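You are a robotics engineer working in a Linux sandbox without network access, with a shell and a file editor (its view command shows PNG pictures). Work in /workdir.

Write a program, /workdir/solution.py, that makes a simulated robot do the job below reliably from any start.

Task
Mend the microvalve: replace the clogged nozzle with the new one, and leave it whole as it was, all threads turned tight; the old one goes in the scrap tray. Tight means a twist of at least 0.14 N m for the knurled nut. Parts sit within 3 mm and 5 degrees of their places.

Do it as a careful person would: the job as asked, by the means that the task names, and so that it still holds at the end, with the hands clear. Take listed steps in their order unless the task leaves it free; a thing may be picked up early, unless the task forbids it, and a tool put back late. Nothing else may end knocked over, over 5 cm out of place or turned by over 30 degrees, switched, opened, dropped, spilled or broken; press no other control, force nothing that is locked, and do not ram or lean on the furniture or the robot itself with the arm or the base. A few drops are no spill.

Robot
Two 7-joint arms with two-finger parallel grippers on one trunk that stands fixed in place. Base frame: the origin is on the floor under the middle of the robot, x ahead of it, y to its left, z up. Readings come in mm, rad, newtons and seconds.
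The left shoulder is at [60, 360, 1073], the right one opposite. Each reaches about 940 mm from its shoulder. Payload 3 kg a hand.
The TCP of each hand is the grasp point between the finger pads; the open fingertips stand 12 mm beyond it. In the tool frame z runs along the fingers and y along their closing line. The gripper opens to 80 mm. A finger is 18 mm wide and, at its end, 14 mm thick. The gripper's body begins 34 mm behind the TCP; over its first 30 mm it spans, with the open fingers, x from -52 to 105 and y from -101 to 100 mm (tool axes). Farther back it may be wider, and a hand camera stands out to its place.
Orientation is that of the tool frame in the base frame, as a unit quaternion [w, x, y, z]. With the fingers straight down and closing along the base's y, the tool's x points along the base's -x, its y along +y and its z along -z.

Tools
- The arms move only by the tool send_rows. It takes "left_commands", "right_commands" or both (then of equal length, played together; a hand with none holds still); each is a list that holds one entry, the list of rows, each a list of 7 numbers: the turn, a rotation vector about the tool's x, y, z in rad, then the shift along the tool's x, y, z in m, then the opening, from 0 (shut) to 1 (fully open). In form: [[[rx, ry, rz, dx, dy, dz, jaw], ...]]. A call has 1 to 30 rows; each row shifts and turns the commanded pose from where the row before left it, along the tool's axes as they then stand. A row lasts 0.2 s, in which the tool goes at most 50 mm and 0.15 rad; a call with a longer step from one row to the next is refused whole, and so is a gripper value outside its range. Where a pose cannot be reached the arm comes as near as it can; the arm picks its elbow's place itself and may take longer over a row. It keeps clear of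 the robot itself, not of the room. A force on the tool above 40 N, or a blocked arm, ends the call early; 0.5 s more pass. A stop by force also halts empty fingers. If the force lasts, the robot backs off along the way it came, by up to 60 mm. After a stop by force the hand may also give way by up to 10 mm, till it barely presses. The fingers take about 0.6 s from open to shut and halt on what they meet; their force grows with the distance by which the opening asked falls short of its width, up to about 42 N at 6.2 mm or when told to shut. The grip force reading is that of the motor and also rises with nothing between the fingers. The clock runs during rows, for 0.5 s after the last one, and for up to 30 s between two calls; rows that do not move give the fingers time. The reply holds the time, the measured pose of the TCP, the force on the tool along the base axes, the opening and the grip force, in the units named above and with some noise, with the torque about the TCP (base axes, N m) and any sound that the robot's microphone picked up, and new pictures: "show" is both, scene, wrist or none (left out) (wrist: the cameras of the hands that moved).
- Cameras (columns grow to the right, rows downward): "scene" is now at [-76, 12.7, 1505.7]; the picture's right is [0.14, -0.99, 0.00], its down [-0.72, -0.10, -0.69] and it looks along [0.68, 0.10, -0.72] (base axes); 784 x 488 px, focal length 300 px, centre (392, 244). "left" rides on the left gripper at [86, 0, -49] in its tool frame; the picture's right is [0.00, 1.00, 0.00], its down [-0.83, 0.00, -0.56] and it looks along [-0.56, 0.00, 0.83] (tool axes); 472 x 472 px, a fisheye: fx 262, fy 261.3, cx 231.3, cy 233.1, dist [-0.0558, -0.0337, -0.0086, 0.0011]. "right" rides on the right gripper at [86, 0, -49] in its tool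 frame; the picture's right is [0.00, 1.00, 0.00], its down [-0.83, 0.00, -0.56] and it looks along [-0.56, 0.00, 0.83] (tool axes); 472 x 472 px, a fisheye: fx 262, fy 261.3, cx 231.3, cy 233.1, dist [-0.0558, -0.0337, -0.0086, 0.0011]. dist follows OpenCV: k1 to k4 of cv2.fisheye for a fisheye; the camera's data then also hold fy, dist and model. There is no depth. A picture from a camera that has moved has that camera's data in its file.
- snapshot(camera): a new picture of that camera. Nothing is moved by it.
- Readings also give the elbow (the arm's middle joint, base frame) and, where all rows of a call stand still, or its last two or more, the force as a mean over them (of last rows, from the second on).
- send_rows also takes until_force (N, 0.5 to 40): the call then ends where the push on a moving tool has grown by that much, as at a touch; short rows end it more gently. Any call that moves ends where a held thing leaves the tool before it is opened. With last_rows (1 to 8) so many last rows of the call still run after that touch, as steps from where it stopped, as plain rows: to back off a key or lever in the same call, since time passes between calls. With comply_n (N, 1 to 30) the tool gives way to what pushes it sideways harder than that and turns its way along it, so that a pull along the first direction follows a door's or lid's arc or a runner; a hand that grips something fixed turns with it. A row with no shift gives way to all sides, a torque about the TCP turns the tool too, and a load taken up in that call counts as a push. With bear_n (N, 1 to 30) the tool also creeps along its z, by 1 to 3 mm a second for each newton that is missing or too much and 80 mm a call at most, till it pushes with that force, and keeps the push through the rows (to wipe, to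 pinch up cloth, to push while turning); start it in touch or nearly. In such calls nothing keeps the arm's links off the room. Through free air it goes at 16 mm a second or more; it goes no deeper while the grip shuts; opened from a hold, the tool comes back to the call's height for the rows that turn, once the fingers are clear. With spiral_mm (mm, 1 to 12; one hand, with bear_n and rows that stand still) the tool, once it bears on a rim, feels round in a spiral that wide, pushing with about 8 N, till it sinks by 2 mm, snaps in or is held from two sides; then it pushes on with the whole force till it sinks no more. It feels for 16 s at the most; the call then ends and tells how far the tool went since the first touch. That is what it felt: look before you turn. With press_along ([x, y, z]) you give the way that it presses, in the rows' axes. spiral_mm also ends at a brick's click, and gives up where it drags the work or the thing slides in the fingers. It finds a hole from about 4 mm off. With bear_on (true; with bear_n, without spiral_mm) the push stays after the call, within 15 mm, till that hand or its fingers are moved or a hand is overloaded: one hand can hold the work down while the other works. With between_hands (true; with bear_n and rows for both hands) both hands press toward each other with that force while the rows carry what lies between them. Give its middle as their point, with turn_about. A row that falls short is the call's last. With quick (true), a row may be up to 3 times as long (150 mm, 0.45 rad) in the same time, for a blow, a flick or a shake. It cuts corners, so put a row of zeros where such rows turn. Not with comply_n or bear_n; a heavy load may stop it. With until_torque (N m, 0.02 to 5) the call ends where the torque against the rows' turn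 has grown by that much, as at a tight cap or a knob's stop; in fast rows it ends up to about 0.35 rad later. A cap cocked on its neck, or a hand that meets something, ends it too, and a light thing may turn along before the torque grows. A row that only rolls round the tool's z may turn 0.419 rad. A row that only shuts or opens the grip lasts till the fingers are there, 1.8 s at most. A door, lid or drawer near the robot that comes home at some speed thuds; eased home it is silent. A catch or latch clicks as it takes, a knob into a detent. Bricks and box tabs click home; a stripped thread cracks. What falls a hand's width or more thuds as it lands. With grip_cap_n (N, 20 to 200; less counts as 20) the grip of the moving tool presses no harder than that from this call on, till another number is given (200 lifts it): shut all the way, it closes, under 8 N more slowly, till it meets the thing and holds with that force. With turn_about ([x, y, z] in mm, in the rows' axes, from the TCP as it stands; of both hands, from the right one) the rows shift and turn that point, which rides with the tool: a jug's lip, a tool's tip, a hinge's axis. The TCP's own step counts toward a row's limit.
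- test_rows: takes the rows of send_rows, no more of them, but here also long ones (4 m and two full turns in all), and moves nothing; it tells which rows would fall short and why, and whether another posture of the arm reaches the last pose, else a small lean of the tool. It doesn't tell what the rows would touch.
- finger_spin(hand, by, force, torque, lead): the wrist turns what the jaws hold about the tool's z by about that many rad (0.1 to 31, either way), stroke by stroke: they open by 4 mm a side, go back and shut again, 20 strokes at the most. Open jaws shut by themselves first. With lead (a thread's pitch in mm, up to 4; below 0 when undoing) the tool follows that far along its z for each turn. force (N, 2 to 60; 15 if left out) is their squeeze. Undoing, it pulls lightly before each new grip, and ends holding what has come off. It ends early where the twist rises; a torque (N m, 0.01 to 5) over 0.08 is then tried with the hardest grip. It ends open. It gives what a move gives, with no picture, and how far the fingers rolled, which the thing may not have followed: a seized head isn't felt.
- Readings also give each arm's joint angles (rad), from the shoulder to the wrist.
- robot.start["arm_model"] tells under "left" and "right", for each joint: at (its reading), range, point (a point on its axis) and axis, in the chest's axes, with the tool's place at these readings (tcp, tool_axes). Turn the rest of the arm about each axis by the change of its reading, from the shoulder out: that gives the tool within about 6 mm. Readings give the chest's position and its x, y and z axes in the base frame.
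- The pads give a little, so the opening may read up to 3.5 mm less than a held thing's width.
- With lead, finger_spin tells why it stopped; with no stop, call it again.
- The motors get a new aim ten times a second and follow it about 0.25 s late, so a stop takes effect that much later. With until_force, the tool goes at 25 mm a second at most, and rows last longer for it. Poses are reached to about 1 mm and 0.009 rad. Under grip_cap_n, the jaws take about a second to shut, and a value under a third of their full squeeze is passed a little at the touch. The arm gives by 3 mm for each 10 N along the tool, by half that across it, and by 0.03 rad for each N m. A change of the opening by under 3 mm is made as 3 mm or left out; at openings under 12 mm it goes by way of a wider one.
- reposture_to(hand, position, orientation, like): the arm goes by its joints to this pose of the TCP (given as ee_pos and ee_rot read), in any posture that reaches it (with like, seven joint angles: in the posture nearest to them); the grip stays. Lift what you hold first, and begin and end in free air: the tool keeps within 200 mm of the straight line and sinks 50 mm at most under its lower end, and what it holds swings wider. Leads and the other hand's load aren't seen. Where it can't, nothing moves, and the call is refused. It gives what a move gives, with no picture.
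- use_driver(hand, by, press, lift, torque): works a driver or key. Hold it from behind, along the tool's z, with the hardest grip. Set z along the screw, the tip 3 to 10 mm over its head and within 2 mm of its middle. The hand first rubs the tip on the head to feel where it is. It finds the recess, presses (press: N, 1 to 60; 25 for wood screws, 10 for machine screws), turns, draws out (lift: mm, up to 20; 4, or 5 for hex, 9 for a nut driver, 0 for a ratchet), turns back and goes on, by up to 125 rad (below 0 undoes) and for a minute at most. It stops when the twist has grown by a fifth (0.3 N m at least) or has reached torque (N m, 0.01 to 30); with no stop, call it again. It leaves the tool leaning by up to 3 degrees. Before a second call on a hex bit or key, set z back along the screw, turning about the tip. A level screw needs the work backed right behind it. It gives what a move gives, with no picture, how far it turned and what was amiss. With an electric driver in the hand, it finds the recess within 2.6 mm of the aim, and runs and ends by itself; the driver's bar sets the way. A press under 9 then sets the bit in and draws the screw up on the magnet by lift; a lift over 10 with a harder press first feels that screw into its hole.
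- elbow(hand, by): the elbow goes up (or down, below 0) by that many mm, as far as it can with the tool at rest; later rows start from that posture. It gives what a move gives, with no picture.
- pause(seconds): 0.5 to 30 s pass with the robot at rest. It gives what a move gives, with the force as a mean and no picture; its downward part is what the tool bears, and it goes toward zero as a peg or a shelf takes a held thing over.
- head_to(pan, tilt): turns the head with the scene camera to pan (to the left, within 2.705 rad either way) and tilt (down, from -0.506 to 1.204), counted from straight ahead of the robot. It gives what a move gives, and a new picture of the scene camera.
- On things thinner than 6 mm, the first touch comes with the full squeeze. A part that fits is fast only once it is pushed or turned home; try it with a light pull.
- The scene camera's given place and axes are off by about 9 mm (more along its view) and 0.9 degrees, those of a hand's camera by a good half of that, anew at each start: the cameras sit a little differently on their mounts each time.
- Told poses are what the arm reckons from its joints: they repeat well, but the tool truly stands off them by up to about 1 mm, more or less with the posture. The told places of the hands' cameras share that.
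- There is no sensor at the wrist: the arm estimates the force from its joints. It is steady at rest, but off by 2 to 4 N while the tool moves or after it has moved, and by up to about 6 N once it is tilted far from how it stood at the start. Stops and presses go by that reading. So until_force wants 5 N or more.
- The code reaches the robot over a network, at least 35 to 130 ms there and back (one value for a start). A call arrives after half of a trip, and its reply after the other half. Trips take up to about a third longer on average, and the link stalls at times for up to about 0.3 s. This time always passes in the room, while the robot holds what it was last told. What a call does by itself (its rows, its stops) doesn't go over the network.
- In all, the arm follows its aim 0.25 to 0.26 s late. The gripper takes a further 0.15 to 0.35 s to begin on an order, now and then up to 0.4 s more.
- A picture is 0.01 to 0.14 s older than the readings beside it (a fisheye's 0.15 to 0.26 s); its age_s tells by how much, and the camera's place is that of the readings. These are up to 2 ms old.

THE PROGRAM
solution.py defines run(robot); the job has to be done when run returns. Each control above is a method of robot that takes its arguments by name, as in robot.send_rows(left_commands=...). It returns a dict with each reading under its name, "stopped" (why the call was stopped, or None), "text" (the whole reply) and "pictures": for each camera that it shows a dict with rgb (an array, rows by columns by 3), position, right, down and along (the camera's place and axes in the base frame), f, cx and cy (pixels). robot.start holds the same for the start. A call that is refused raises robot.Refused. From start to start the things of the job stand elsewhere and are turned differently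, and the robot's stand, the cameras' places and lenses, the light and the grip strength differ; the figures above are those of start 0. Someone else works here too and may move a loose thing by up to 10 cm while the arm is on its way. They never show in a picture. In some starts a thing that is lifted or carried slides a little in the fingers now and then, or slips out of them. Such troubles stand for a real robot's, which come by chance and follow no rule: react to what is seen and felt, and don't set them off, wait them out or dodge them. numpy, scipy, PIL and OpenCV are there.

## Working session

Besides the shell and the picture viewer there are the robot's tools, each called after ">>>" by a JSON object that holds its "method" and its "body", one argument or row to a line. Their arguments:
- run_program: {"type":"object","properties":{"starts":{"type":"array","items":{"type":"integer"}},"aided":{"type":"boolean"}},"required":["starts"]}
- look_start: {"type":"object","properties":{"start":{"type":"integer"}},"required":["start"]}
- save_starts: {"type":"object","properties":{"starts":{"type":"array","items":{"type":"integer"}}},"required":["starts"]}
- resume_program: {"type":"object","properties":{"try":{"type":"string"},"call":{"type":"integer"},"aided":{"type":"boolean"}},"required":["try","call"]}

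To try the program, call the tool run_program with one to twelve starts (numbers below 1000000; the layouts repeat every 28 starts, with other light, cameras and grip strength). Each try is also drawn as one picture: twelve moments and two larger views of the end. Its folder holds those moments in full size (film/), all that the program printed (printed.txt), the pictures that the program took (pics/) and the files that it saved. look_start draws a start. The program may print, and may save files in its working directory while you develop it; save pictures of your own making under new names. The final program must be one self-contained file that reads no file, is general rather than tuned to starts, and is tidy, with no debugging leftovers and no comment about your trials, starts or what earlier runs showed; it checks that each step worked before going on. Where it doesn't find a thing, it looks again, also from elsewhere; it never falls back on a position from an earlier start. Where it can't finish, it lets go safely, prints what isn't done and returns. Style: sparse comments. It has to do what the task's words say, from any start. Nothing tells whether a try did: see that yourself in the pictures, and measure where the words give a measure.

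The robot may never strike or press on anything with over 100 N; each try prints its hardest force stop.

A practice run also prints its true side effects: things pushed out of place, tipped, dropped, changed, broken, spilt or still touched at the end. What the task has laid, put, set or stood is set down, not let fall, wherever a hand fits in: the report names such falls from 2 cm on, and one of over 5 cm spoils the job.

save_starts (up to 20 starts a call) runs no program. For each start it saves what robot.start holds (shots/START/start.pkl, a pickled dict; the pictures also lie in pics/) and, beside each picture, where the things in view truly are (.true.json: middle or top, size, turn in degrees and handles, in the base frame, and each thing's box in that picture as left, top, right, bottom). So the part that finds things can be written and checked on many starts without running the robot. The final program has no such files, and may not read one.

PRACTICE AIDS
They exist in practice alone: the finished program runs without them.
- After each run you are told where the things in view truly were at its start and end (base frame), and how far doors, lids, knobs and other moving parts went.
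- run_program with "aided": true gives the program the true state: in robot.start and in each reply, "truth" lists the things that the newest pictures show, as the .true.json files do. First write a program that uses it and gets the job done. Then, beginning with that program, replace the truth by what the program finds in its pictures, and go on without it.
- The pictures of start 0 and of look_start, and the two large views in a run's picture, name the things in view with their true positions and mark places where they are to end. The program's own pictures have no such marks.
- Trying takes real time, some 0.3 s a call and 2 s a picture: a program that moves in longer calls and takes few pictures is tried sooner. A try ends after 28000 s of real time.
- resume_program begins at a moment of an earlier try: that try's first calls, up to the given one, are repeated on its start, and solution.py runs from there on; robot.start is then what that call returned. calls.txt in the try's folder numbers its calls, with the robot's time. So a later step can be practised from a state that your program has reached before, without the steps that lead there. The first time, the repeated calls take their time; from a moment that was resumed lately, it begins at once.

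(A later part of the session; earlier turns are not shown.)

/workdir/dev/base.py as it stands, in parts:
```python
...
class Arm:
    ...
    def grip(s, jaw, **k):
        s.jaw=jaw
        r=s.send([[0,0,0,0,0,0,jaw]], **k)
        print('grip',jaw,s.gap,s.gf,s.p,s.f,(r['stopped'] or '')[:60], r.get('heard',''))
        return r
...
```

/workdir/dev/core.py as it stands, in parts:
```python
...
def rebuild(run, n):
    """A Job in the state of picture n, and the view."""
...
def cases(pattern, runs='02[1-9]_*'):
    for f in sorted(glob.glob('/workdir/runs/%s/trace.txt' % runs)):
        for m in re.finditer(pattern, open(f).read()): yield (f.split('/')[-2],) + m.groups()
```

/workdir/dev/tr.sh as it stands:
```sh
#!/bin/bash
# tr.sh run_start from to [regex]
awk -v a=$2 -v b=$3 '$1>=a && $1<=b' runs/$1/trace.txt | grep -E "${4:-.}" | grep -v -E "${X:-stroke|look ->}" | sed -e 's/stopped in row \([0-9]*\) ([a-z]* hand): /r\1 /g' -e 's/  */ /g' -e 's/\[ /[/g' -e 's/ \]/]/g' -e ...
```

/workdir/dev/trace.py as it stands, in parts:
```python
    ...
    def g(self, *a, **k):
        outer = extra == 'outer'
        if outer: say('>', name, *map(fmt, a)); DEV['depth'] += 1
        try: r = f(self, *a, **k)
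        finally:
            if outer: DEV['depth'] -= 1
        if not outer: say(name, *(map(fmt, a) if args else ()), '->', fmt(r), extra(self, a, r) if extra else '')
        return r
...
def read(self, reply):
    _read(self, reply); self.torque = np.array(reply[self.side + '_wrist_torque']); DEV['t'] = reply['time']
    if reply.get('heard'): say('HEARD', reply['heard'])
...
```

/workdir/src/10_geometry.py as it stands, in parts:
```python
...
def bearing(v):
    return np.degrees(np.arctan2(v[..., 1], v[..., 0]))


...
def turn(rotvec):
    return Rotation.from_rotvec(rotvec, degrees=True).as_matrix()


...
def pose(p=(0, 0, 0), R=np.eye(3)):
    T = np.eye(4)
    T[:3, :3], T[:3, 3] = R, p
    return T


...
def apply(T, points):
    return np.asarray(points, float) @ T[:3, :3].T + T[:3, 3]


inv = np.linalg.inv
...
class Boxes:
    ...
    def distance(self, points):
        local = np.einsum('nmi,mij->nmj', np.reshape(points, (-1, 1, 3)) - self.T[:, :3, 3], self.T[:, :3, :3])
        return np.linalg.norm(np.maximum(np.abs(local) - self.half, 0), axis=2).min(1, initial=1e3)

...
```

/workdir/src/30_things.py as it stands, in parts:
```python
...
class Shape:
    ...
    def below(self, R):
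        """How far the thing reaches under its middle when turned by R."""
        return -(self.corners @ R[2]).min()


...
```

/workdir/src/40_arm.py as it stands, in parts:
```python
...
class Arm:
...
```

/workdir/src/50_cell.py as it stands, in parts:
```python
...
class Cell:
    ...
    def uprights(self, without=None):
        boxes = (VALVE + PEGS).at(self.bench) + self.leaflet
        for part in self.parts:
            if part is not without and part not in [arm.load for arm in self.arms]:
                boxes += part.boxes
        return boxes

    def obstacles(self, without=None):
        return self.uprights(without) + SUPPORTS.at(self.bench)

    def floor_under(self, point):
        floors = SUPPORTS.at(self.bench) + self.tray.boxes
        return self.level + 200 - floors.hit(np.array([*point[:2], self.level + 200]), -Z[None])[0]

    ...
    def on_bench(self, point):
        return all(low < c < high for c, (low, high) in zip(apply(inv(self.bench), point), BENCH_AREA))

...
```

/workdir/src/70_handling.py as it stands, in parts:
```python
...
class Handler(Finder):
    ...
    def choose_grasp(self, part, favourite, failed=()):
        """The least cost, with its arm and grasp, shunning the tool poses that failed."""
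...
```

>>> {"method": "run_program", "body": {
  "starts": [133,143,145,152,148,162,170,174,177,179,186,191],
  "aided": true
}}

```text
start 133: the program ran to its end; ended at 509 s after 224 calls; force stops 0; side effects: jv worn was dropped, not set down; picture: runs/029_start133/film.png
truly, at the start (base frame, mm): nozzle middle [679.0, 73.0, 730.0], turned -119.0 degrees; nozzle hood middle [766.0, 45.0, 802.0], turned -45.0 degrees; scrap top [830.0, -150.0, 724.0], turned -29.0 degrees; scrap tray middle [830.0, -150.0, 731.0], turned -29.0 degrees
truly, at the end (base frame, mm): nozzle middle [679.0, 73.0, 730.0], turned -119.0 degrees; heater plate middle [578.0, 34.0, 733.0], turned -47.0 degrees; nozzle hood middle [690.0, -162.0, 744.0], turned -48.0 degrees; knurled nut middle [642.0, 11.0, 727.0], turned 23.0 degrees; knurled nut middle [599.0, 5.0, 727.0], turned 77.0 degrees; clogged nozzle middle [546.0, 77.0, 734.0], turned -57.0 degrees; scrap top [830.0, -150.0, 724.0], turned -29.0 degrees
FAIL scrap the clogged nozzle Trouble('the hand camera could not be calibrated')
FAIL snap the hood on Trouble('there is no clear way for the hand')

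start 143: the program ran to its end; ended at 1084 s after 512 calls; force stops 0; side effects: none; picture: runs/029_start143/film.png
truly, at the start (base frame, mm): nozzle middle [812.0, 137.0, 734.0], turned -149.0 degrees; nozzle hood middle [660.0, 151.0, 802.0], turned -45.0 degrees; scrap top [644.0, -12.0, 724.0], turned 12.0 degrees; scrap tray middle [644.0, -12.0, 731.0], turned 12.0 degrees; leaflet middle [800.0, 370.0, 853.0], turned -55.0 degrees
truly, at the end (base frame, mm): nozzle hood middle [660.0, 151.0, 802.0], turned -45.0 degrees; clogged nozzle middle [646.0, -13.0, 738.0], turned -60.0 degrees; scrap top [645.0, -14.0, 724.0], turned 13.0 degrees

start 145: the program ran to its end; ended at 1103 s after 525 calls; force stops 0; side effects: none; picture: runs/029_start145/film.png
truly, at the start (base frame, mm): nozzle middle [574.0, -402.0, 734.0], turned -37.0 degrees; nozzle hood middle [473.0, -310.0, 802.0], turned -90.0 degrees; scrap top [355.0, -475.0, 724.0], turned 20.0 degrees; scrap tray middle [355.0, -475.0, 731.0], turned 20.0 degrees
truly, at the end (base frame, mm): nozzle middle [473.0, -310.0, 800.0], turned 30.0 degrees; nozzle hood middle [473.0, -310.0, 802.0], turned -90.0 degrees; clogged nozzle middle [356.0, -477.0, 738.0], turned -120.0 degrees; scrap top [355.0, -475.0, 724.0], turned 20.0 degrees; scrap tray middle [355.0, -475.0, 731.0], turned 20.0 degrees

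start 152: the program ran to its end; ended at 1281 s after 656 calls; force stops 0; side effects: none; picture: runs/029_start152/film.png
truly, at the start (base frame, mm): nozzle middle [679.0, 234.0, 734.0], turned 129.0 degrees; nozzle hood middle [624.0, 186.0, 802.0], turned -45.0 degrees; scrap top [598.0, 16.0, 724.0], turned 177.0 degrees; scrap tray middle [598.0, 16.0, 731.0], turned 177.0 degrees
truly, at the end (base frame, mm): nozzle hood middle [624.0, 186.0, 802.0], turned -45.0 degrees; clogged nozzle middle [599.0, 13.0, 731.0], turned 45.0 degrees; scrap top [598.0, 16.0, 724.0], turned 177.0 degrees

start 148: the program ran to its end; ended at 982 s after 453 calls; force stops 0; side effects: none; picture: runs/029_start148/film.png
truly, at the start (base frame, mm): nozzle middle [480.0, -137.0, 734.0], turned -73.0 degrees; nozzle hood middle [523.0, 140.0, 802.0], turned -90.0 degrees; scrap top [388.0, -61.0, 724.0], turned 168.0 degrees; scrap tray middle [388.0, -61.0, 731.0], turned 168.0 degrees; leaflet middle [775.0, 112.0, 853.0], turned -96.0 degrees
truly, at the end (base frame, mm): heater plate middle [524.0, 141.0, 801.0], turned -90.0 degrees; nozzle hood middle [523.0, 140.0, 802.0], turned -90.0 degrees; knurled nut middle [415.0, 117.0, 730.0], turned -174.0 degrees; clogged nozzle middle [388.0, -62.0, 731.0], turned 83.0 degrees; scrap top [388.0, -61.0, 724.0], turned 168.0 degrees
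FAIL screw a nut on tight Trouble('the nut could not be picked up')

start 162: the program ran to its end; ended at 998 s after 506 calls; force stops 0; side effects: none; picture: runs/029_start162/film.png
truly, at the start (base frame, mm): nozzle middle [608.0, -40.0, 734.0], turned 6.0 degrees; nozzle hood middle [523.0, 40.0, 802.0], turned -90.0 degrees; scrap top [435.0, -155.0, 724.0], turned -124.0 degrees; leaflet middle [769.0, -2.0, 853.0], turned -91.0 degrees; scrap tray middle [435.0, -155.0, 731.0], turned -124.0 degrees
truly, at the end (base frame, mm): nozzle middle [608.0, -40.0, 734.0], turned 6.0 degrees; heater plate middle [376.0, -49.0, 732.0], turned -105.0 degrees; nozzle hood middle [523.0, 40.0, 802.0], turned 90.0 degrees; knurled nut middle [439.0, 4.0, 727.0], turned -13.0 degrees; knurled nut middle [413.0, 90.0, 727.0], turned 16.0 degrees; clogged nozzle middle [373.0, 49.0, 734.0], turned -75.0 degrees; scrap top [436.0, -156.0, 724.0], turned -124.0 degrees
FAIL scrap the clogged nozzle Trouble('the clogged nozzle is not in the scrap tray')

start 170: the program ran to its end; ended at 969 s after 505 calls; force stops 0; side effects: none; picture: runs/029_start170/film.png
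truly, at the start (base frame, mm): nozzle middle [671.0, 99.0, 728.0], turned -103.0 degrees; nozzle hood middle [624.0, 45.0, 802.0], turned -45.0 degrees; scrap top [593.0, -126.0, 724.0], turned -8.0 degrees; leaflet middle [830.0, 124.0, 853.0], turned -47.0 degrees; scrap tray middle [593.0, -126.0, 731.0], turned -8.0 degrees
truly, at the end (base frame, mm): nozzle middle [625.0, 44.0, 800.0], turned -164.0 degrees; nozzle hood middle [624.0, 45.0, 802.0], turned -45.0 degrees; knurled nut middle [509.0, -40.0, 727.0], turned 119.0 degrees; knurled nut middle [790.0, 10.0, 730.0], turned 163.0 degrees; clogged nozzle middle [592.0, -127.0, 738.0], turned -61.0 degrees; scrap top [593.0, -126.0, 724.0], turned -8.0 degrees; door lever middle [573.0, 801.0, 1021.0], turned to -0.0 degrees (shut 0.0, open 40.0)
truly, parts that move: door lever turns from 0 (shut) to 40 (open) degrees: -0 at the start, -0 to -0 on the way, -0 at the end
FAIL screw a nut on tight Trouble('the nut could not be picked up')

start 174: the program ran to its end; ended at 863 s after 407 calls; force stops 0; side effects: jv nut1 on the floor; picture: runs/029_start174/film.png
truly, at the start (base frame, mm): nozzle middle [797.0, -152.0, 734.0], turned -69.0 degrees; nozzle hood middle [660.0, 80.0, 802.0], turned -45.0 degrees; scrap top [662.0, -81.0, 724.0], turned -110.0 degrees; scrap tray middle [662.0, -81.0, 731.0], turned -110.0 degrees
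truly, at the end (base frame, mm): nozzle middle [797.0, -152.0, 734.0], turned -69.0 degrees; heater plate middle [660.0, 80.0, 800.0], turned -45.0 degrees; nozzle hood middle [660.0, 80.0, 802.0], turned -45.0 degrees; knurled nut middle [520.0, 58.0, 727.0], turned 73.0 degrees; scrap top [662.0, -81.0, 724.0], turned -110.0 degrees
FAIL take a nut off Trouble('the nut was not found')

start 177: the program ran to its end; ended at 626 s after 335 calls; force stops 0; side effects: none; picture: runs/029_start177/film.png
truly, at the start (base frame, mm): nozzle middle [859.0, -46.0, 734.0], turned 27.0 degrees; nozzle hood middle [660.0, 9.0, 802.0], turned -45.0 degrees; scrap top [680.0, -170.0, 724.0], turned -168.0 degrees; scrap tray middle [680.0, -170.0, 731.0], turned -168.0 degrees; leaflet middle [776.0, 251.0, 853.0], turned -31.0 degrees
truly, at the end (base frame, mm): nozzle middle [859.0, -46.0, 734.0], turned 27.0 degrees; nozzle hood middle [660.0, 9.0, 802.0], turned -45.0 degrees; knurled nut middle [661.0, -196.0, 731.0], turned 150.0 degrees; scrap top [681.0, -162.0, 724.0], turned -163.0 degrees
truly, parts that move: door lever turns from 0 (shut) to 40 (open) degrees: -0 at the start, -0 to -0 on the way, -0 at the end
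FAIL take a nut off Trouble('the nut was not found')

start 179: the program ran to its end; ended at 217 s after 139 calls; force stops 0; side effects: jv hood on the floor; picture: runs/029_start179/film.png
truly, at the start (base frame, mm): nozzle middle [614.0, 147.0, 734.0], turned -167.0 degrees; nozzle hood middle [660.0, 80.0, 802.0], turned -45.0 degrees; scrap top [654.0, -65.0, 724.0], turned -23.0 degrees; scrap tray middle [654.0, -65.0, 731.0], turned -23.0 degrees; leaflet middle [873.0, 215.0, 853.0], turned -48.0 degrees
truly, at the end (base frame, mm): nozzle middle [614.0, 147.0, 734.0], turned -167.0 degrees; heater plate middle [660.0, 80.0, 800.0], turned -45.0 degrees; nozzle hood middle [362.0, 42.0, 17.0], turned -109.0 degrees; knurled nut middle [639.0, 101.0, 812.0], turned -45.0 degrees; knurled nut middle [681.0, 59.0, 812.0], turned -45.0 degrees; clogged nozzle middle [660.0, 80.0, 800.0], turned -45.0 degrees; scrap top [654.0, -65.0, 724.0], turned -23.0 degrees
FAIL take the hood off Trouble('the hood was not found')
FAIL snap the hood on Trouble('the hood was not found')

start 186: the program ran to its end; ended at 748 s after 332 calls; force stops 0; side effects: jv worn was dropped, not set down; picture: runs/029_start186/film.png
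truly, at the start (base frame, mm): nozzle middle [745.0, 165.0, 734.0], turned -9.0 degrees; nozzle hood middle [660.0, 80.0, 802.0], turned -45.0 degrees; scrap top [703.0, -68.0, 724.0], turned -158.0 degrees; leaflet middle [853.0, 280.0, 853.0], turned -36.0 degrees; scrap tray middle [703.0, -68.0, 731.0], turned -158.0 degrees
truly, at the end (base frame, mm): nozzle middle [745.0, 165.0, 734.0], turned -9.0 degrees; heater plate middle [433.0, 38.0, 724.0], turned -60.0 degrees; nozzle hood middle [660.0, 80.0, 802.0], turned -45.0 degrees; knurled nut middle [574.0, -48.0, 727.0], turned 79.0 degrees; knurled nut middle [513.0, 54.0, 727.0], turned 115.0 degrees; clogged nozzle middle [724.0, 34.0, 729.0], turned 162.0 degrees; scrap top [703.0, -68.0, 724.0], turned -158.0 degrees
FAIL scrap the clogged nozzle Trouble('the clogged nozzle could not be picked up')

start 191: the program ran to its end; ended at 1072 s after 501 calls; force stops 0; side effects: none; picture: runs/029_start191/film.png
truly, at the start (base frame, mm): nozzle middle [799.0, 54.0, 734.0], turned -45.0 degrees; nozzle hood middle [624.0, 45.0, 802.0], turned -45.0 degrees; scrap top [548.0, -108.0, 724.0], turned -47.0 degrees; leaflet middle [882.0, 217.0, 853.0], turned -57.0 degrees; scrap tray middle [548.0, -108.0, 731.0], turned -47.0 degrees
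truly, at the end (base frame, mm): nozzle middle [625.0, 45.0, 800.0], turned 14.0 degrees; nozzle hood middle [624.0, 45.0, 802.0], turned -45.0 degrees; clogged nozzle middle [548.0, -109.0, 738.0], turned -63.0 degrees; scrap top [548.0, -108.0, 724.0], turned -47.0 degrees; door lever middle [573.0, 801.0, 1021.0], turned to -0.0 degrees (shut 0.0, open 40.0)
truly, parts that move: door lever turns from 0 (shut) to 40 (open) degrees: -0 at the start, -0 to -0 on the way, -0 at the end
```

```bash
cd /workdir; for s in 133 148 162 170 174 177 186; do echo == $s; grep -E "DROP|FAIL|HEARD thud" runs/029_start$s/trace.txt | sed 's/  */ /g' | cut -c1-120; done
```

```text
== 133
 183 NOTE DROP nut <[-59.6 -85.3 151.6] h41 p-14>
 185 HEARD thud
 323 NOTE DROP nut <[ -90.2 -145.3 127.1] h46 p0>
 324 HEARD thud
 361 NOTE DROP heater plate <[-127.9 -142.7 135.2] h-11 p0>
 391 NOTE DROP clogged nozzle <[-178.8 -132.3 128.2] h19 p-0>
 392 HEARD thud
 459 NOTE FAIL scrap the clogged nozzle the hand camera could not be calibrated
 496 NOTE FAIL snap the hood on there is no clear way for the hand
== 148
 59 NOTE DROP hood <[ 9.8 -150.1 158.1] h-15 p-0>
 60 HEARD thud
 201 NOTE DROP nut <[ 9.7 -25.3 167.2] h27 p41>
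 202 HEARD thud
 386 NOTE DROP heater plate <[ -58.7 -142. 161.4] h-0 p-9>
 453 NOTE DROP clogged nozzle <[ 86.1 -58.5 152.6] h12 p-40>
 455 HEARD thud
 894 NOTE FAIL screw a nut on tight the nut could not be picked up
== 162
 93 NOTE DROP hood <[ -4.2 -60. 183.6] h178 p-31>
 94 HEARD thud
 241 NOTE DROP nut <[ 29.6 -130. 151.9] h-113 p-38>
 242 HEARD thud
 408 NOTE DROP heater plate <[ 90.1 -149.4 141.4] h180 p-4>
 843 NOTE FAIL scrap the clogged nozzle the clogged nozzle is not in the scrap tray
== 170
 98 NOTE DROP hood <[218.5 -79.1 183.9] h169 p-10>
 99 HEARD thud
 238 NOTE DROP nut <[ -29.7 -130.3 109.5] h-135 p0>
 381 NOTE DROP nut <[ 57.9 -10. 152.5] h-117 p33>
 447 NOTE DROP clogged nozzle <[ 38.1 -58.2 128.1] h-156 p-0>
 448 HEARD thud
 526 NOTE DROP new nozzle <[ -76.1 -149.4 133.1] h103 p5>
 528 HEARD thud
 812 NOTE FAIL screw a nut on tight the nut could not be picked up
== 174
 71 NOTE DROP hood <[ -8.1 -120.2 158.7] h-12 p-0>
 73 HEARD thud
 212 NOTE DROP nut <[ -83.6 -113. 127.4] h37 p-0>
 214 HEARD thud
 353 NOTE DROP nut <[-130.3 -170.2 152.1] h45 p-18>
 354 HEARD thud, thud
 356 HEARD thud
 788 NOTE FAIL take a nut off the nut was not found
== 177
 62 NOTE DROP hood <[ -9.4 -150.2 139. ] h180 p-0>
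 64 HEARD thud
 200 NOTE DROP nut <[ 187.4 -100.8 167.1] h-149 p-11>
 201 HEARD thud
 558 NOTE FAIL take a nut off the nut was not found
== 186
 67 NOTE DROP hood <[ -6.4 -89.8 184.5] h-18 p-34>
 68 HEARD thud
 212 NOTE DROP nut <[ 30.3 -149.7 109.4] h45 p-0>
 213 HEARD thud
 352 NOTE DROP nut <[ -2.1 -60. 126.9] h49 p-0>
 391 NOTE DROP heater plate <[-130.8 -189.9 136. ] h-15 p-0>
 393 HEARD thud
 422 NOTE DROP clogged nozzle <[ 82.5 -43.8 152.6] h22 p34>
 423 HEARD thud
 579 NOTE FAIL scrap the clogged nozzle the clogged nozzle could not be picked up
```

```bash
cd /workdir && N=60 X="stroke|measure.*None" dev/tr.sh 029_start133 380 510
```

```text
 383 feel <[-0. -0. 80.5] h30 p-0> 7 -> False <[-0. 0.1 80.5] h30 p0> gap29.0 
 386 grasp grip17 -> True <[0.1 -0. 80.5] h30 p0> gap16.4 
 387 > scrap
 387 > put_aside L R
 387 choose_grasp -> (0.3,R,<[-230. -170. 14.5] h135 p-0> open31 grip17 hold[0. 0. 0.]) 
 387 > set_down L <[-229.9 -170. 14.5] h15 p-0>
 391 NOTE DROP clogged nozzle <[-178.8 -132.3 128.2] h19 p-0>
 392 HEARD thud
 395 > locate clogged nozzle
 398 look -> v16 <[-165.9 -128.7 73.6] h15 p-0>
 402 look -> v17 <[-184. -146.8 70.9] h-90 p0>
 402 measure clogged nozzle (v16,v17) [-183.6 -133.7 11.6] -> (0.7,<[-178.8 -132.6 14.5] y107 t0@107>) m0.72 err[-0.8 -0.2 0.4] dyaw-1 tt0
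 402 in_tray -> False 
 402 choose_grasp -> (35.4,R,<[-181.2 -128.8 24.] h122 p-0> open33 grip12 hold[4.5 -0. 9.5]) 
 424 > calibrate R
 429 look -> v20 <[12.4 -169.3 99.] h30 p0>
 434 look -> v21 <[8.7 -168.8 98.8] h135 p0>
 439 look -> v22 <[9.1 -171.7 98.1] h-120 p-0>
 443 look -> v23 <[45. -161.5 89.4] h-165 p30>
 449 look -> v24 <[12.9 -169.1 98.7] h30 p-0>
 454 look -> v25 <[8.5 -168.5 98.8] h135 p0>
 459 look -> v26 <[9.9 -172.2 97.9] h-105 p0>
 459 NOTE FAIL scrap the clogged nozzle the hand camera could not be calibrated
 459 > clear_hands
 471 > snap_on_hood
 471 > put_on hood
 471 choose_grasp -> (0.2,L,<[10.4 -170.2 34.] h-15 p-0> open48 grip34 hold[0. 0. 11.]) 
 481 confirm hood v27 -> False <[10.4 -170.2 23.] y-15 t0@-60> err[-37.7 78.4 -1.1] dyaw-12 tt0
 481 > locate hood
 483 look -> v28 <[-14.9 -163.3 138.7] h-15 p-0>
 488 look -> v29 <[73.9 -244.3 166.2] h-120 p-0>
 488 measure hood (v28,v29) [96.1 -205.6 19.2] -> (0.5,<[92.5 -200.5 23.] y-5 t0@175>) m0.50 err[-1. -1.1 -1.1] dyaw-2 tt0
 496 look -> v30 <[72.3 -246.8 168.8] h60 p-0>
 496 measure hood (v28,v29,v30) [96.1 -205.6 19.2] -> (0.7,<[92.7 -199.2 23.] y-3 t0@177>) m0.70 err[0.1 -0.3 -1.1] dyaw-0 tt0
 496 NOTE FAIL snap the hood on there is no clear way for the hand
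 496 > clear_hands
 507 > clear_hands
```

```bash
cd /workdir && N=45 X="stroke|measure.*None|look ->" dev/tr.sh 029_start148 680 895; echo; N=40 X="stroke|measure.*None|look ->" dev/tr.sh 029_start170 560 815
```

```text
 719 grasp grip20 -> True <[29.8 0.3 100.] h52 p0> gap20.0 
 720 resists L nut -> True <[29.8 0.2 100.] h51 p0> gap20.0 r2 the torque grew by t he amount asked; the commanded pose is now the measured one
 730 feel <[30.1 0.1 101.] h0 p-0> -> True <[29.8 0.8 111.5] h0 p-0> gap0.0 r5 F 
 731 touch_top L [30.1 0.1 99.] -89.8 -> 818.5 
 731 > put_on nut
 731 choose_grasp -> (inf,None,None) 
 731 > locate nut
 756 measure nut (v38,v39,v40) [18.8 -107. 10.3] -> (0.4,<[23.1 -107.7 10.3] y-170 t90@-170>) m0.36 err[0.2 0.7 -0.2] dyaw-26 tt90
 756 choose_grasp -> (inf,None,None) 
 756 > locate nut
 776 measure nut (v41,v42,v43) [18. -107. 10.3] -> (0.5,<[22.4 -106.3 10.3] y-174 t90@-174>) m0.46 err[1.5 1.5 -0.2] dyaw-30 tt90
 776 choose_grasp -> (inf,None,None) 
 776 > locate nut
 796 measure nut (v44,v45,v46) [19.8 -105.7 7.] -> (0.4,<[23.3 -107.7 10.3] y-174 t90@-174>) m0.42 err[0.1 0.5 -0.2] dyaw-30 tt90
 796 choose_grasp -> (inf,None,None) 
 796 > locate nut
 815 measure nut (v47,v48,v49) [18. -107. 10.3] -> (0.4,<[22.4 -107.5 10.3] y-178 t90@-178>) m0.44 err[0.3 1.5 -0.2] dyaw26 tt90
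 815 choose_grasp -> (inf,None,None) 
 815 > locate nut
 835 measure nut (v50,v51,v52) [21. -106.2 7.] -> (0.4,<[23.2 -106.6 10.3] y-174 t90@-174>) m0.44 err[1.2 0.6 -0.2] dyaw-30 tt90
 835 choose_grasp -> (inf,None,None) 
 835 > locate nut
 854 measure nut (v53,v54,v55) [18. -107. 10.3] -> (0.4,<[22.7 -106.8 10.3] y-174 t90@-174>) m0.41 err[1. 1.2 -0.2] dyaw-30 tt90
 854 choose_grasp -> (inf,None,None) 
 854 > locate nut
 874 measure nut (v56,v57,v58) [23.5 -106.2 10.3] -> (0.4,<[23.1 -106.6 10.3] y-174 t90@-174>) m0.41 err[1.2 0.8 -0.2] dyaw-30 tt90
 874 choose_grasp -> (inf,None,None) 
 874 > locate nut
 894 measure nut (v59,v60,v61) [21.8 -104.5 7.] -> (0.4,<[22.9 -107.4 10.3] y-178 t90@-178>) m0.43 err[0.4 0.9 -0.2] dyaw26 tt90
 894 choose_grasp -> (inf,None,None) 
 894 NOTE FAIL screw a nut on tight the nut could not be picked up
 894 > clear_hands

 575 feel <[265.2 -45.2 9.3] h135 p5> 6 -> True <[264.6 -44.3 17.9] h135 p5> gap16.3 r9 the force on the to 
 578 > locate new nozzle
 584 measure new nozzle (v34,v35) [266.7 -39.4 11.6] -> (1.0,<[268.2 -41.1 8.5] y133 t90@-47>) m0.98 err[-0.2 -1.8 -0.8] dyaw-30 tt90
 584 choose_grasp -> (67.8,R,<[274. -47.3 15.5] h133 p15> open34 grip12 hold[-6.4 -0. 9.]) 
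 590 confirm new nozzle v36 -> True <[268.4 -41.5 8.5] y133 t90@-47> err[-0.3 -2.2 -0.8] dyaw-30 tt90
 595 feel <[274.2 -47.8 15.5] h133 p15> 7 -> False <[274.2 -47.4 16.] h133 p15> gap34.0 
 598 grasp grip12 -> True <[274.2 -47.5 15.7] h133 p15> gap10.7 
 600 > put_aside R
 600 choose_grasp -> (0.5,R,<[-90. -170. 14.5] h135 p0> open31 grip17 hold[0. 0. 0.]) 
 600 > set_down R <[-94.7 -168.8 26.1] h165 p-60>
 608 feel <[-94.7 -168.8 18.1] h165 p-60> 6 -> True <[-94.7 -169.2 28.1] y-15 t120@-15> gap10.7 r8 the force on the to 
 611 > locate new nozzle
 619 measure new nozzle (v37,v38) [-91.8 -170.3 11.6] -> (0.9,<[-93.5 -169.2 14.5] y44 t0@44>) m0.92 err[0.6 -1.5 -0.8] dyaw-1 tt0
 619 choose_grasp -> (0.4,R,<[-93.5 -169.2 14.5] h134 p-0> open31 grip17 hold[0. 0. 0.]) 
 624 confirm new nozzle v39 -> True <[-94.1 -168.8 14.5] y44 t0@44> err[0.4 -0.9 -0.8] dyaw-1 tt0
 630 feel <[-94.1 -168.8 14.5] h134 p-0> 7 -> False <[-93.7 -168.9 14.7] h134 p0> gap30.7 
 633 grasp grip17 -> True <[-94.2 -169.1 14.8] h134 p-0> gap16.3 
 638 check_hold R -> None v40 hold [-0.2 0. 0.8] tilt -0.7 err[0.4 -1.1 -2.4] dyaw-1 tt0
 638 > insert R
 644 feel <[0.3 -0.4 78.3] h150 p1> 6 -> False <[-0.6 0.3 80.4] h150 p0> gap16.3 
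 647 confirm new nozzle v41 -> True <[1. -0.2 80.5] y-1 t0@0> err[0.6 -1.8 -0.8] dyaw-1 tt0
 647 seated new nozzle -> True 
 647 > put_on heater plate
 647 choose_grasp -> (1.7,R,<[169.6 -48.9 14.] h165 p0> open38 grip24 hold[0. 0. 9.5]) 
 651 confirm heater plate v42 -> True <[169.5 -48.6 4.5] y-15 t0@56> err[0.4 -0.7 -0.8] dyaw0 tt0
 656 feel <[169.5 -48.6 14.] h165 p0> 7 -> False <[169.8 -48.3 13.5] h165 p0> gap38.5 
 659 grasp grip24 -> True <[169.7 -48.5 13.5] h165 p0> gap23.7 
 663 check_hold R -> None v43 hold [-0.4 0. 9.3] tilt 0.1 err[0.5 -0.9 -2.1] dyaw0 tt1
 663 > insert R
 667 feel <[0.6 0. 86.8] h180 p-0> 6 -> False <[0.8 0.6 89.2] h180 p-0> gap23.7 
 671 confirm heater plate v44 -> True <[1.9 0.8 80.5] y0 t0@0> err[2. -1.7 -0.8] dyaw0 tt0
 671 seated heater plate -> True 
 671 > put_on nut
 671 choose_grasp -> (inf,None,None) 
 671 > locate nut
 687 measure nut (v45,v46,v47) [143.2 93.2 10.3] -> (0.4,<[142.7 92.3 10.3] y121 t90@121>) m0.40 err[1.4 -1.7 -1.] dyaw-27 tt90
 687 choose_grasp -> (inf,None,None) 
 687 > locate nut
 705 measure nut (v48,v49,v50) [141.6 90.3 10.3] -> (0.5,<[141.4 91.8 10.3] y117 t90@117>) m0.48 err[0.1 -1.1 -1.] dyaw29 tt90
 705 choose_grasp -> (inf,None,None) 
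```

```bash
cd /workdir && N=32 X="stroke|measure.*None|look ->" dev/tr.sh 029_start162 420 600; echo; N=24 X="stroke|measure.*None|look ->" dev/tr.sh 029_start186 420 580
```

```text
 420 measure heater plate (v19,v20) [87. -149. 3.6] -> (0.6,<[89.5 -146.4 12.] y-14 t90@-104>) m0.64 err[0.3 -0.2 -0.] dyaw1 tt90
 420 > take_off clogged nozzle
 431 feel <[0. 0. 80.5] h-150 p-0> 7 -> False <[0.3 0.8 80.7] h-150 p-0> gap28.9 
 434 grasp grip17 -> True <[0.3 0.7 80.7] h-150 p-0> gap16.3 
 435 > scrap
 435 > put_aside R L
 435 choose_grasp -> (0.7,L,<[-10. -150. 14.5] h45 p0> open31 grip17 hold[0. 0. 0.]) 
 435 > set_down R <[-9.6 -149.6 14.7] h-135 p-0>
 443 feel <[-9.6 -149.6 6.7] h-135 p-0> 6 -> True <[-9.5 -149.9 14.8] h-135 p0> gap16.3 r9 the force on the to 
 446 confirm clogged nozzle v21 -> True <[-9.9 -150.9 14.5] y15 t0@-112> err[-1. 0.2 0.5] dyaw0 tt0
 446 in_tray -> False 
 446 choose_grasp -> (0.7,L,<[-9.9 -150.9 14.5] h-15 p0> open31 grip17 hold[0. 0. 0.]) 
 462 > calibrate L
 481 adjust_mount -> True mount [-3.6 0.5 5.] [0.73, -0.49, -0.44] hood [434.4 -148.1 750.2] err[0.4 0.9 -1.8] dyaw0 tt89
 481 > locate clogged nozzle
 504 measure clogged nozzle (v28,v29) [-4.9 -151.7 11.6] -> (0.7,<[-9.9 -150.1 14.5] y-105 t0@-105>) m0.73 err[-0.2 0.2 0.5] dyaw-0 tt0
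 504 choose_grasp -> (0.7,L,<[-9.9 -150.1 14.5] h45 p-0> open31 grip17 hold[0. 0. 0.]) 
 520 confirm clogged nozzle v30 -> True <[-11.8 -150.5 14.5] y-105 t0@-105> err[-0.6 2.1 0.5] dyaw0 tt0
 524 feel <[-11.8 -150.5 14.5] h45 p-0> 7 -> False <[-11.9 -150.4 14.5] h45 p0> gap31.3 
 526 grasp grip17 -> True <[-11.9 -150.4 14.5] h45 p0> gap16.3 
 528 > put_aside L R
 528 choose_grasp -> (0.2,R,<[-10. -150. 14.5] h165 p-0> open31 grip17 hold[0. 0. 0.]) 
 528 > set_down L <[-10.1 -150.1 14.5] h45 p-0>
 534 feel <[-10.1 -150.1 6.5] h45 p-0> 6 -> True <[-10.3 -150.7 13.5] h45 p0> gap16.3 r9 F 
 537 > locate clogged nozzle
 556 measure clogged nozzle (v31,v32) [-4.3 -151.2 11.6] -> (0.7,<[-9.1 -149.7 14.5] y-104 t0@-104>) m0.73 err[0.1 0.4 0.5] dyaw1 tt0
 556 in_tray -> False 
 556 choose_grasp -> (0.2,R,<[-9.1 -149.7 14.5] h166 p0> open31 grip17 hold[0. 0. 0.]) 
 563 confirm clogged nozzle v33 -> True <[-9.5 -149.9 14.5] y-105 t0@-105> err[-0.1 0.7 0.5] dyaw0 tt0
 566 feel <[-9.5 -149.9 14.5] h165 p0> 7 -> False <[-9.9 -150. 14.9] h166 p0> gap31.3 
 569 grasp grip17 -> True <[-9.9 -150. 15.] h165 p0> gap16.3 
 571 > put_aside R L

 422 NOTE DROP clogged nozzle <[82.5 -43.8 152.6] h22 p34>
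 423 HEARD thud
 427 > locate clogged nozzle
 434 measure clogged nozzle (v20,v21) [77.9 5.9 11.6] -> (0.8,<[77.4 13.6 9.8] y-170 t90@100>) m0.78 err[-0.3 0.7 0.4] dyaw-17 tt96
 434 in_tray -> False 
 434 choose_grasp -> (inf,None,None) 
 434 > locate clogged nozzle
 453 measure clogged nozzle (v22,v23) [75.8 9.6 11.6] -> (0.7,<[77.1 13.7 9.8] y-172 t90@98>) m0.71 err[-0.5 1.1 0.4] dyaw-19 tt96
 453 choose_grasp -> (inf,None,None) 
 453 > locate clogged nozzle
 472 measure clogged nozzle (v24,v25) [76.1 6.2 11.6] -> (0.6,<[77.7 13.5 8.5] y-82 t90@98>) m0.64 err[-0.2 0.4 -0.9] dyaw11 tt96
 472 choose_grasp -> (inf,None,None) 
 472 > locate clogged nozzle
 489 measure clogged nozzle (v26,v27) [76.1 9.6 11.6] -> (0.7,<[77.8 13.6 8.5] y-83 t90@97>) m0.69 err[-0.1 0.4 -0.9] dyaw10 tt96
 489 choose_grasp -> (inf,None,None) 
 489 > locate clogged nozzle
 507 measure clogged nozzle (v28,v29) [76.5 6.3 11.6] -> (0.6,<[77.8 13.5 8.5] y-83 t90@97>) m0.63 err[-0.1 0.4 -0.9] dyaw10 tt96
 507 choose_grasp -> (inf,None,None) 
 507 > locate clogged nozzle
 525 measure clogged nozzle (v30,v31) [75.9 9.8 11.6] -> (0.7,<[77.9 13.6 8.5] y-83 t90@97>) m0.72 err[-0. 0.4 -0.9] dyaw10 tt96
 525 choose_grasp -> (inf,None,None) 
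 525 > locate clogged nozzle
 543 measure clogged nozzle (v32,v33) [76.7 6.5 11.6] -> (0.6,<[77.8 13.7 8.5] y-82 t90@98>) m0.65 err[-0. 0.5 -0.9] dyaw11 tt96
 543 choose_grasp -> (inf,None,None) 
```

```bash
cd /workdir && cat > dev/mc.py <<'EOF'
exec(open('/workdir/dev/core.py').read())
from multiprocessing import Pool
import os
Arm.reaches=lambda s,st: True
def scenes():
    out={}
    for run,n in cases(r'confirm heater plate v(\d+) -> True','02[4-6]_*'):
        out.setdefault(int(run.split('start')[1])%28,(run,int(n)))
    return list(out.values())
def sample(k):
    rng=np.random.default_rng(k); run,n=SC[k%len(SC)]; J,A,v=rebuild(run,n); A.load=None
    part=[J.nuts[0],J.nuts[0],J.old,J.plate][k%4]; part.fitted=False
    if part is J.old: J.plate.T=J.plate.T
    for _ in range(1000):
        xy=rng.normal(0,70,2)+[0,-15]; p=apply(J.bench,[*xy,0])
        lie=rng.random()<0.65 and part is not J.plate
        R=turn(Z*rng.uniform(0,360))@turn(Y*90*lie)
        if part is J.old and lie: R=R@turn(Z*30*0)
        T=pose([*p[:2],J.floor_under(p)+part.shape.below(R)],R)
        C=apply(T,part.shape.corners)
        if J.on_bench(p) and J.obstacles(part).distance(C+Z*.6).min()>0 and J.uprights(part).distance(T[:3,3])[0]>6: break
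    part.T=T; c,arm,g=J.choose_grasp(part,J.main)
    return run,part.name,lie,np.round(xy),round(float(bearing((inv(J.bench)@T)[:3,2 if lie else 0]))),c,None if g is None else g.grip.width
SC=scenes()
if __name__=='__main__':
    R=Pool(2).map(sample,range(int(sys.argv[1])))
    bad=[r for r in R if not np.isfinite(r[5])]
    print(len(SC),'scenes; infeasible',len(bad),'of',len(R))
    for r in bad[:int(sys.argv[2])]: print(*r[:5])
EOF
time python3 dev/mc.py 400 40
```

```text
28 scenes; infeasible 68 of 400
024_start10 nut True [24. 43.] 26
024_start12 heater plate False [ 2. 93.] 158
024_start21 heater plate False [-32. -84.] -20
025_start0 heater plate False [ 58. -29.] -118
025_start7 heater plate False [-51.  70.] -150
026_start108 nut True [95.  9.] -88
024_start12 heater plate False [54.  3.] 109
024_start14 nut True [64. 38.] 161
024_start5 nut True [-63.  -3.] -123
025_start0 heater plate False [ -90. -118.] -142
025_start18 nut True [101.  -8.] 34
025_start7 heater plate False [-13. -76.] -30
026_start108 nut True [-58.   2.] 92
024_start21 heater plate False [118.   6.] 142
024_start6 nut True [ 48. 114.] -7
024_start21 heater plate False [ 61. 114.] -176
025_start13 nut True [-64.  85.] -139
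025_start15 nut True [-18.  66.] 37
026_start110 clogged nozzle True [-92. -16.] -62
024_start12 heater plate False [  1. -78.] -167
024_start14 nut True [-7. 77.] -118
024_start20 clogged nozzle False [-4. 81.] -35
024_start5 nut True [ 25. -76.] -141
025_start18 nut True [  24. -128.] -170
025_start18 nut False [108. -99.] -163
024_start14 nut True [-35. -66.] 155
024_start2 nut True [ 69. -21.] -138
024_start9 clogged nozzle True [ -7. -58.] -41
025_start16 clogged nozzle True [-42.  64.] 152
025_start17 heater plate False [ 15. 115.] 19
025_start7 heater plate False [  3. 119.] 154
025_start18 nut True [ -28. -114.] -32
025_start3 nut True [ 17. -85.] -172
024_start1 nut True [98. 59.] 17
024_start10 nut False [ 104. -102.] 128
024_start14 nut True [105.  89.] 31
025_start15 nut True [ 97. -75.] 130
025_start7 heater plate False [59. 85.] -41
026_start108 nut True [27. 96.] 7
026_start111 heater plate False [ 63. -14.] 96
real	6m43.270s
user	13m8.906s
sys	0m2.159s
```

```bash
cd /workdir && python3 - <<'EOF'
import glob,re
n=0
for f in sorted(glob.glob('runs/02[1-7]_*/trace.txt')):
    L=open(f).read().split('\n'); n+=1
    for i,l in enumerate(L):
        if '> locate' in l and not re.search(r'-> True.*|calibrate',L[i-1]) or 'thud' in l:
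            prev=re.sub(r'\s+',' ',L[i-1])[:60]
            if 'confirm' in prev or 'choose' in prev or 'measure' in prev or 'thud' in prev: continue
            m=next((re.sub(r'\s+',' ',x) for x in L[i:i+60] if re.search(r'measure .* m0\.[3-9]|m1\.0',x)),'')
            m=re.sub(r'\(v.*?-> ','',m)
            print(f.split('/')[1],re.sub(r'\s+',' ',l)[:28],'|',prev[:44],'|',m[:85])
print(n)
EOF
```

```text
021_start0  341 > locate new nozzle |  341 > pick_up new nozzle | 
021_start0  420 > locate nut |  420 > pick_up nut | 
021_start0  591 > locate nut |  591 > pick_up nut | 
021_start11  367 > locate new nozzle |  367 > pick_up new nozzle | 
021_start11  728 HEARD thud |  724 grasp 20.5 -> True <[-165.9 -191.9 15.8 | 
021_start11  728 > locate nut |  728 > pick_up nut | 
021_start11  1051 > locate hood |  1051 > pick_up hood | 
021_start14  376 > locate new nozzle |  376 > pick_up new nozzle | 
021_start2  396 > locate new nozzle |  396 > pick_up new nozzle | 
021_start2  424 > locate new nozzle |  424 > pick_up new nozzle | 
021_start2  458 > locate new nozzle |  458 > pick_up new nozzle | 
021_start2  484 > locate new nozzle |  484 > pick_up new nozzle | 
021_start2  514 > locate new nozzle |  514 > pick_up new nozzle | 
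021_start2  542 > locate new nozzle |  542 > pick_up new nozzle | 
021_start2  569 > locate new nozzle |  569 > pick_up new nozzle | 
021_start3  353 > locate new nozzle |  353 > pick_up new nozzle | 
021_start7  361 > locate new nozzle |  361 > pick_up new nozzle | 
021_start7  440 > locate nut |  440 > pick_up nut | 
021_start8  376 > locate new nozzle |  376 > pick_up new nozzle | 
021_start8  621 > locate nut |  618 grasp 20.5 -> False <[ -95.2 -190.8 15. | 
024_start1  358 > locate new nozzle |  358 > put_on new nozzle | 
024_start11  375 > locate new nozzle |  375 > put_on new nozzle | 
024_start11  486 > locate nut |  486 STOP <[-193.8 -159.5 130.8] h-28 p0> ga | 
024_start14  371 > locate new nozzle |  371 > put_on new nozzle | 
024_start20  359 > locate new nozzle |  359 > put_on new nozzle | 
024_start20  510 HEARD thud |  506 grasp grip24 -> True <[-188.9 -171.5 14 | 
024_start20  510 > locate heater plate |  510 STOP <[-140.1 -126.4 128.7] h11 p-0> ga | 
024_start4  185 > locate nut |  185 STOP <[ 92.5 -61.1 141.4] h-137 p0> gap | 
024_start5  376 > locate new nozzle |  376 > put_on new nozzle | 
024_start6  368 > locate new nozzle |  368 > put_on new nozzle | 
024_start9  367 > locate new nozzle |  367 > put_on new nozzle | 
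025_start0  360 > locate new nozzle |  360 > put_on new nozzle |  367 measure new nozzle (0.9,<[201. -21.4 14.5] y-156 t0@-156>) m0.90 err[-0.4 0.9 0.
025_start11  376 > locate new nozzle |  376 > put_on new nozzle |  388 measure new nozzle (0.8,<[-79.5 15.3 14.5] y175 t0@175>) m0.82 err[-0.3 -0.3 0.6
025_start13  371 > locate new nozzle |  371 > put_on new nozzle |  379 measure new nozzle (0.8,<[119.5 -18.3 14.5] y-133 t0@-133>) m0.76 err[-0.3 -1.1 
025_start15  366 > locate new nozzle |  366 > put_on new nozzle |  374 measure new nozzle (0.9,<[ 15.7 -172.1 14.5] y108 t0@108>) m0.89 err[ 0.1 -0.6 0
025_start16  353 > locate new nozzle |  353 > put_on new nozzle |  360 measure new nozzle (0.9,<[159.6 62.8 20.5] y98 t0@98>) m0.86 err[0.6 0.1 0.3] dy
025_start17  353 > locate new nozzle |  353 > put_on new nozzle |  360 measure new nozzle (0.9,<[ 47.7 -75.6 14.5] y115 t0@115>) m0.86 err[0.1 0.3 0.2]
025_start18  356 > locate new nozzle |  356 > put_on new nozzle |  364 measure new nozzle (0.9,<[ 1.1 120.5 14.5] y-146 t0@-146>) m0.94 err[ 0.9 -0.4 0
025_start18  380 > locate new nozzle |  380 STOP <[ 1. 120.8 132.1] h126 p-0> gap0. |  388 measure new nozzle (1.0,<[ 21. 133.3 7.5] y17 t103@28>) m0.97 err[ 1. -0.3 0.8] 
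025_start3  362 > locate new nozzle |  362 > put_on new nozzle |  372 measure new nozzle (0.8,<[116.9 98.1 14.5] y18 t0@18>) m0.79 err[-0.3 0.1 0.7] d
025_start4  364 > locate new nozzle |  364 > put_on new nozzle |  374 measure new nozzle (0.8,<[-93.6 -76.2 17.7] y152 t25@18>) m0.80 err[ 0.2 -0.8 0.
025_start7  365 > locate new nozzle |  365 > put_on new nozzle |  373 measure new nozzle (0.9,<[292.6 5.8 14.5] y-75 t0@-75>) m0.93 err[-0.7 -0.3 0.3]
025_start8  372 > locate new nozzle |  372 > put_on new nozzle |  379 measure new nozzle (0.8,<[277.6 -42.6 14.5] y-103 t0@-103>) m0.82 err[0.5 0.8 0.
026_start103  361 > locate new nozzle |  361 > put_on new nozzle |  370 measure new nozzle (0.8,<[ 13.2 100.4 14.5] y-144 t0@-144>) m0.79 err[-0.8 0.3 0
026_start104  370 > locate new nozzle |  370 > put_on new nozzle |  379 measure new nozzle (1.0,<[-81.3 -56.3 8.5] y-166 t90@14>) m0.95 err[0.6 1.1 0.5]
026_start105  305 > locate nut |  305 STOP <[-103.5 -113.3 127.6] h48 p0> gap |  319 measure nut (0.6,<[-113.3 -137.7 7. ] y41 t0@0>) m0.59 err[ 0.1 -0.2 -0.3] dyaw2
026_start105  477 > locate new nozzle |  477 > put_on new nozzle |  500 measure new nozzle (0.8,<[-82. -41.7 9.8] y105 t90@15>) m0.84 err[-0.9 0.4 -0.5]
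026_start107  359 > locate new nozzle |  359 > put_on new nozzle |  368 measure new nozzle (0.9,<[115.9 130.5 14.5] y-3 t0@-3>) m0.87 err[-0.2 -0.3 0.6]
026_start108  369 > locate new nozzle |  369 > put_on new nozzle |  378 measure new nozzle (0.9,<[ 10.1 122.1 14.5] y48 t0@48>) m0.86 err[-0.4 0.3 0.4] 
026_start109  356 > locate new nozzle |  356 > put_on new nozzle |  364 measure new nozzle (0.9,<[ 50.2 -94.9 14.5] y-152 t0@-152>) m0.88 err[-1.1 -0.3 
026_start110  368 > locate new nozzle |  368 > put_on new nozzle |  376 measure new nozzle (0.9,<[-69.5 29.5 22.5] y11 t0@11>) m0.85 err[-0.2 0.5 0.2] d
026_start111  358 > locate new nozzle |  358 > put_on new nozzle |  401 measure new nozzle (0.9,<[278.7 9.7 14.5] y-24 t0@-24>) m0.90 err[ 0.6 1.5 -0.3]
026_start113  360 > locate new nozzle |  360 > put_on new nozzle |  368 measure new nozzle (0.9,<[-40.8 -72.5 8.5] y120 t90@-60>) m0.88 err[-1. -0.1 1. 
026_start97  377 > locate new nozzle |  377 > put_on new nozzle |  386 measure new nozzle (0.9,<[119.3 -19.3 14.5] y169 t0@169>) m0.92 err[-0.4 -0.4 0.
026_start97  453 > locate nut |  453 STOP <[ -29.8 -171.3 39.6] h105 p-0> ga |  464 measure nut (0.5,<[ 0.5 -159.9 7. ] h-127 p-0>) m0.50
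56
```

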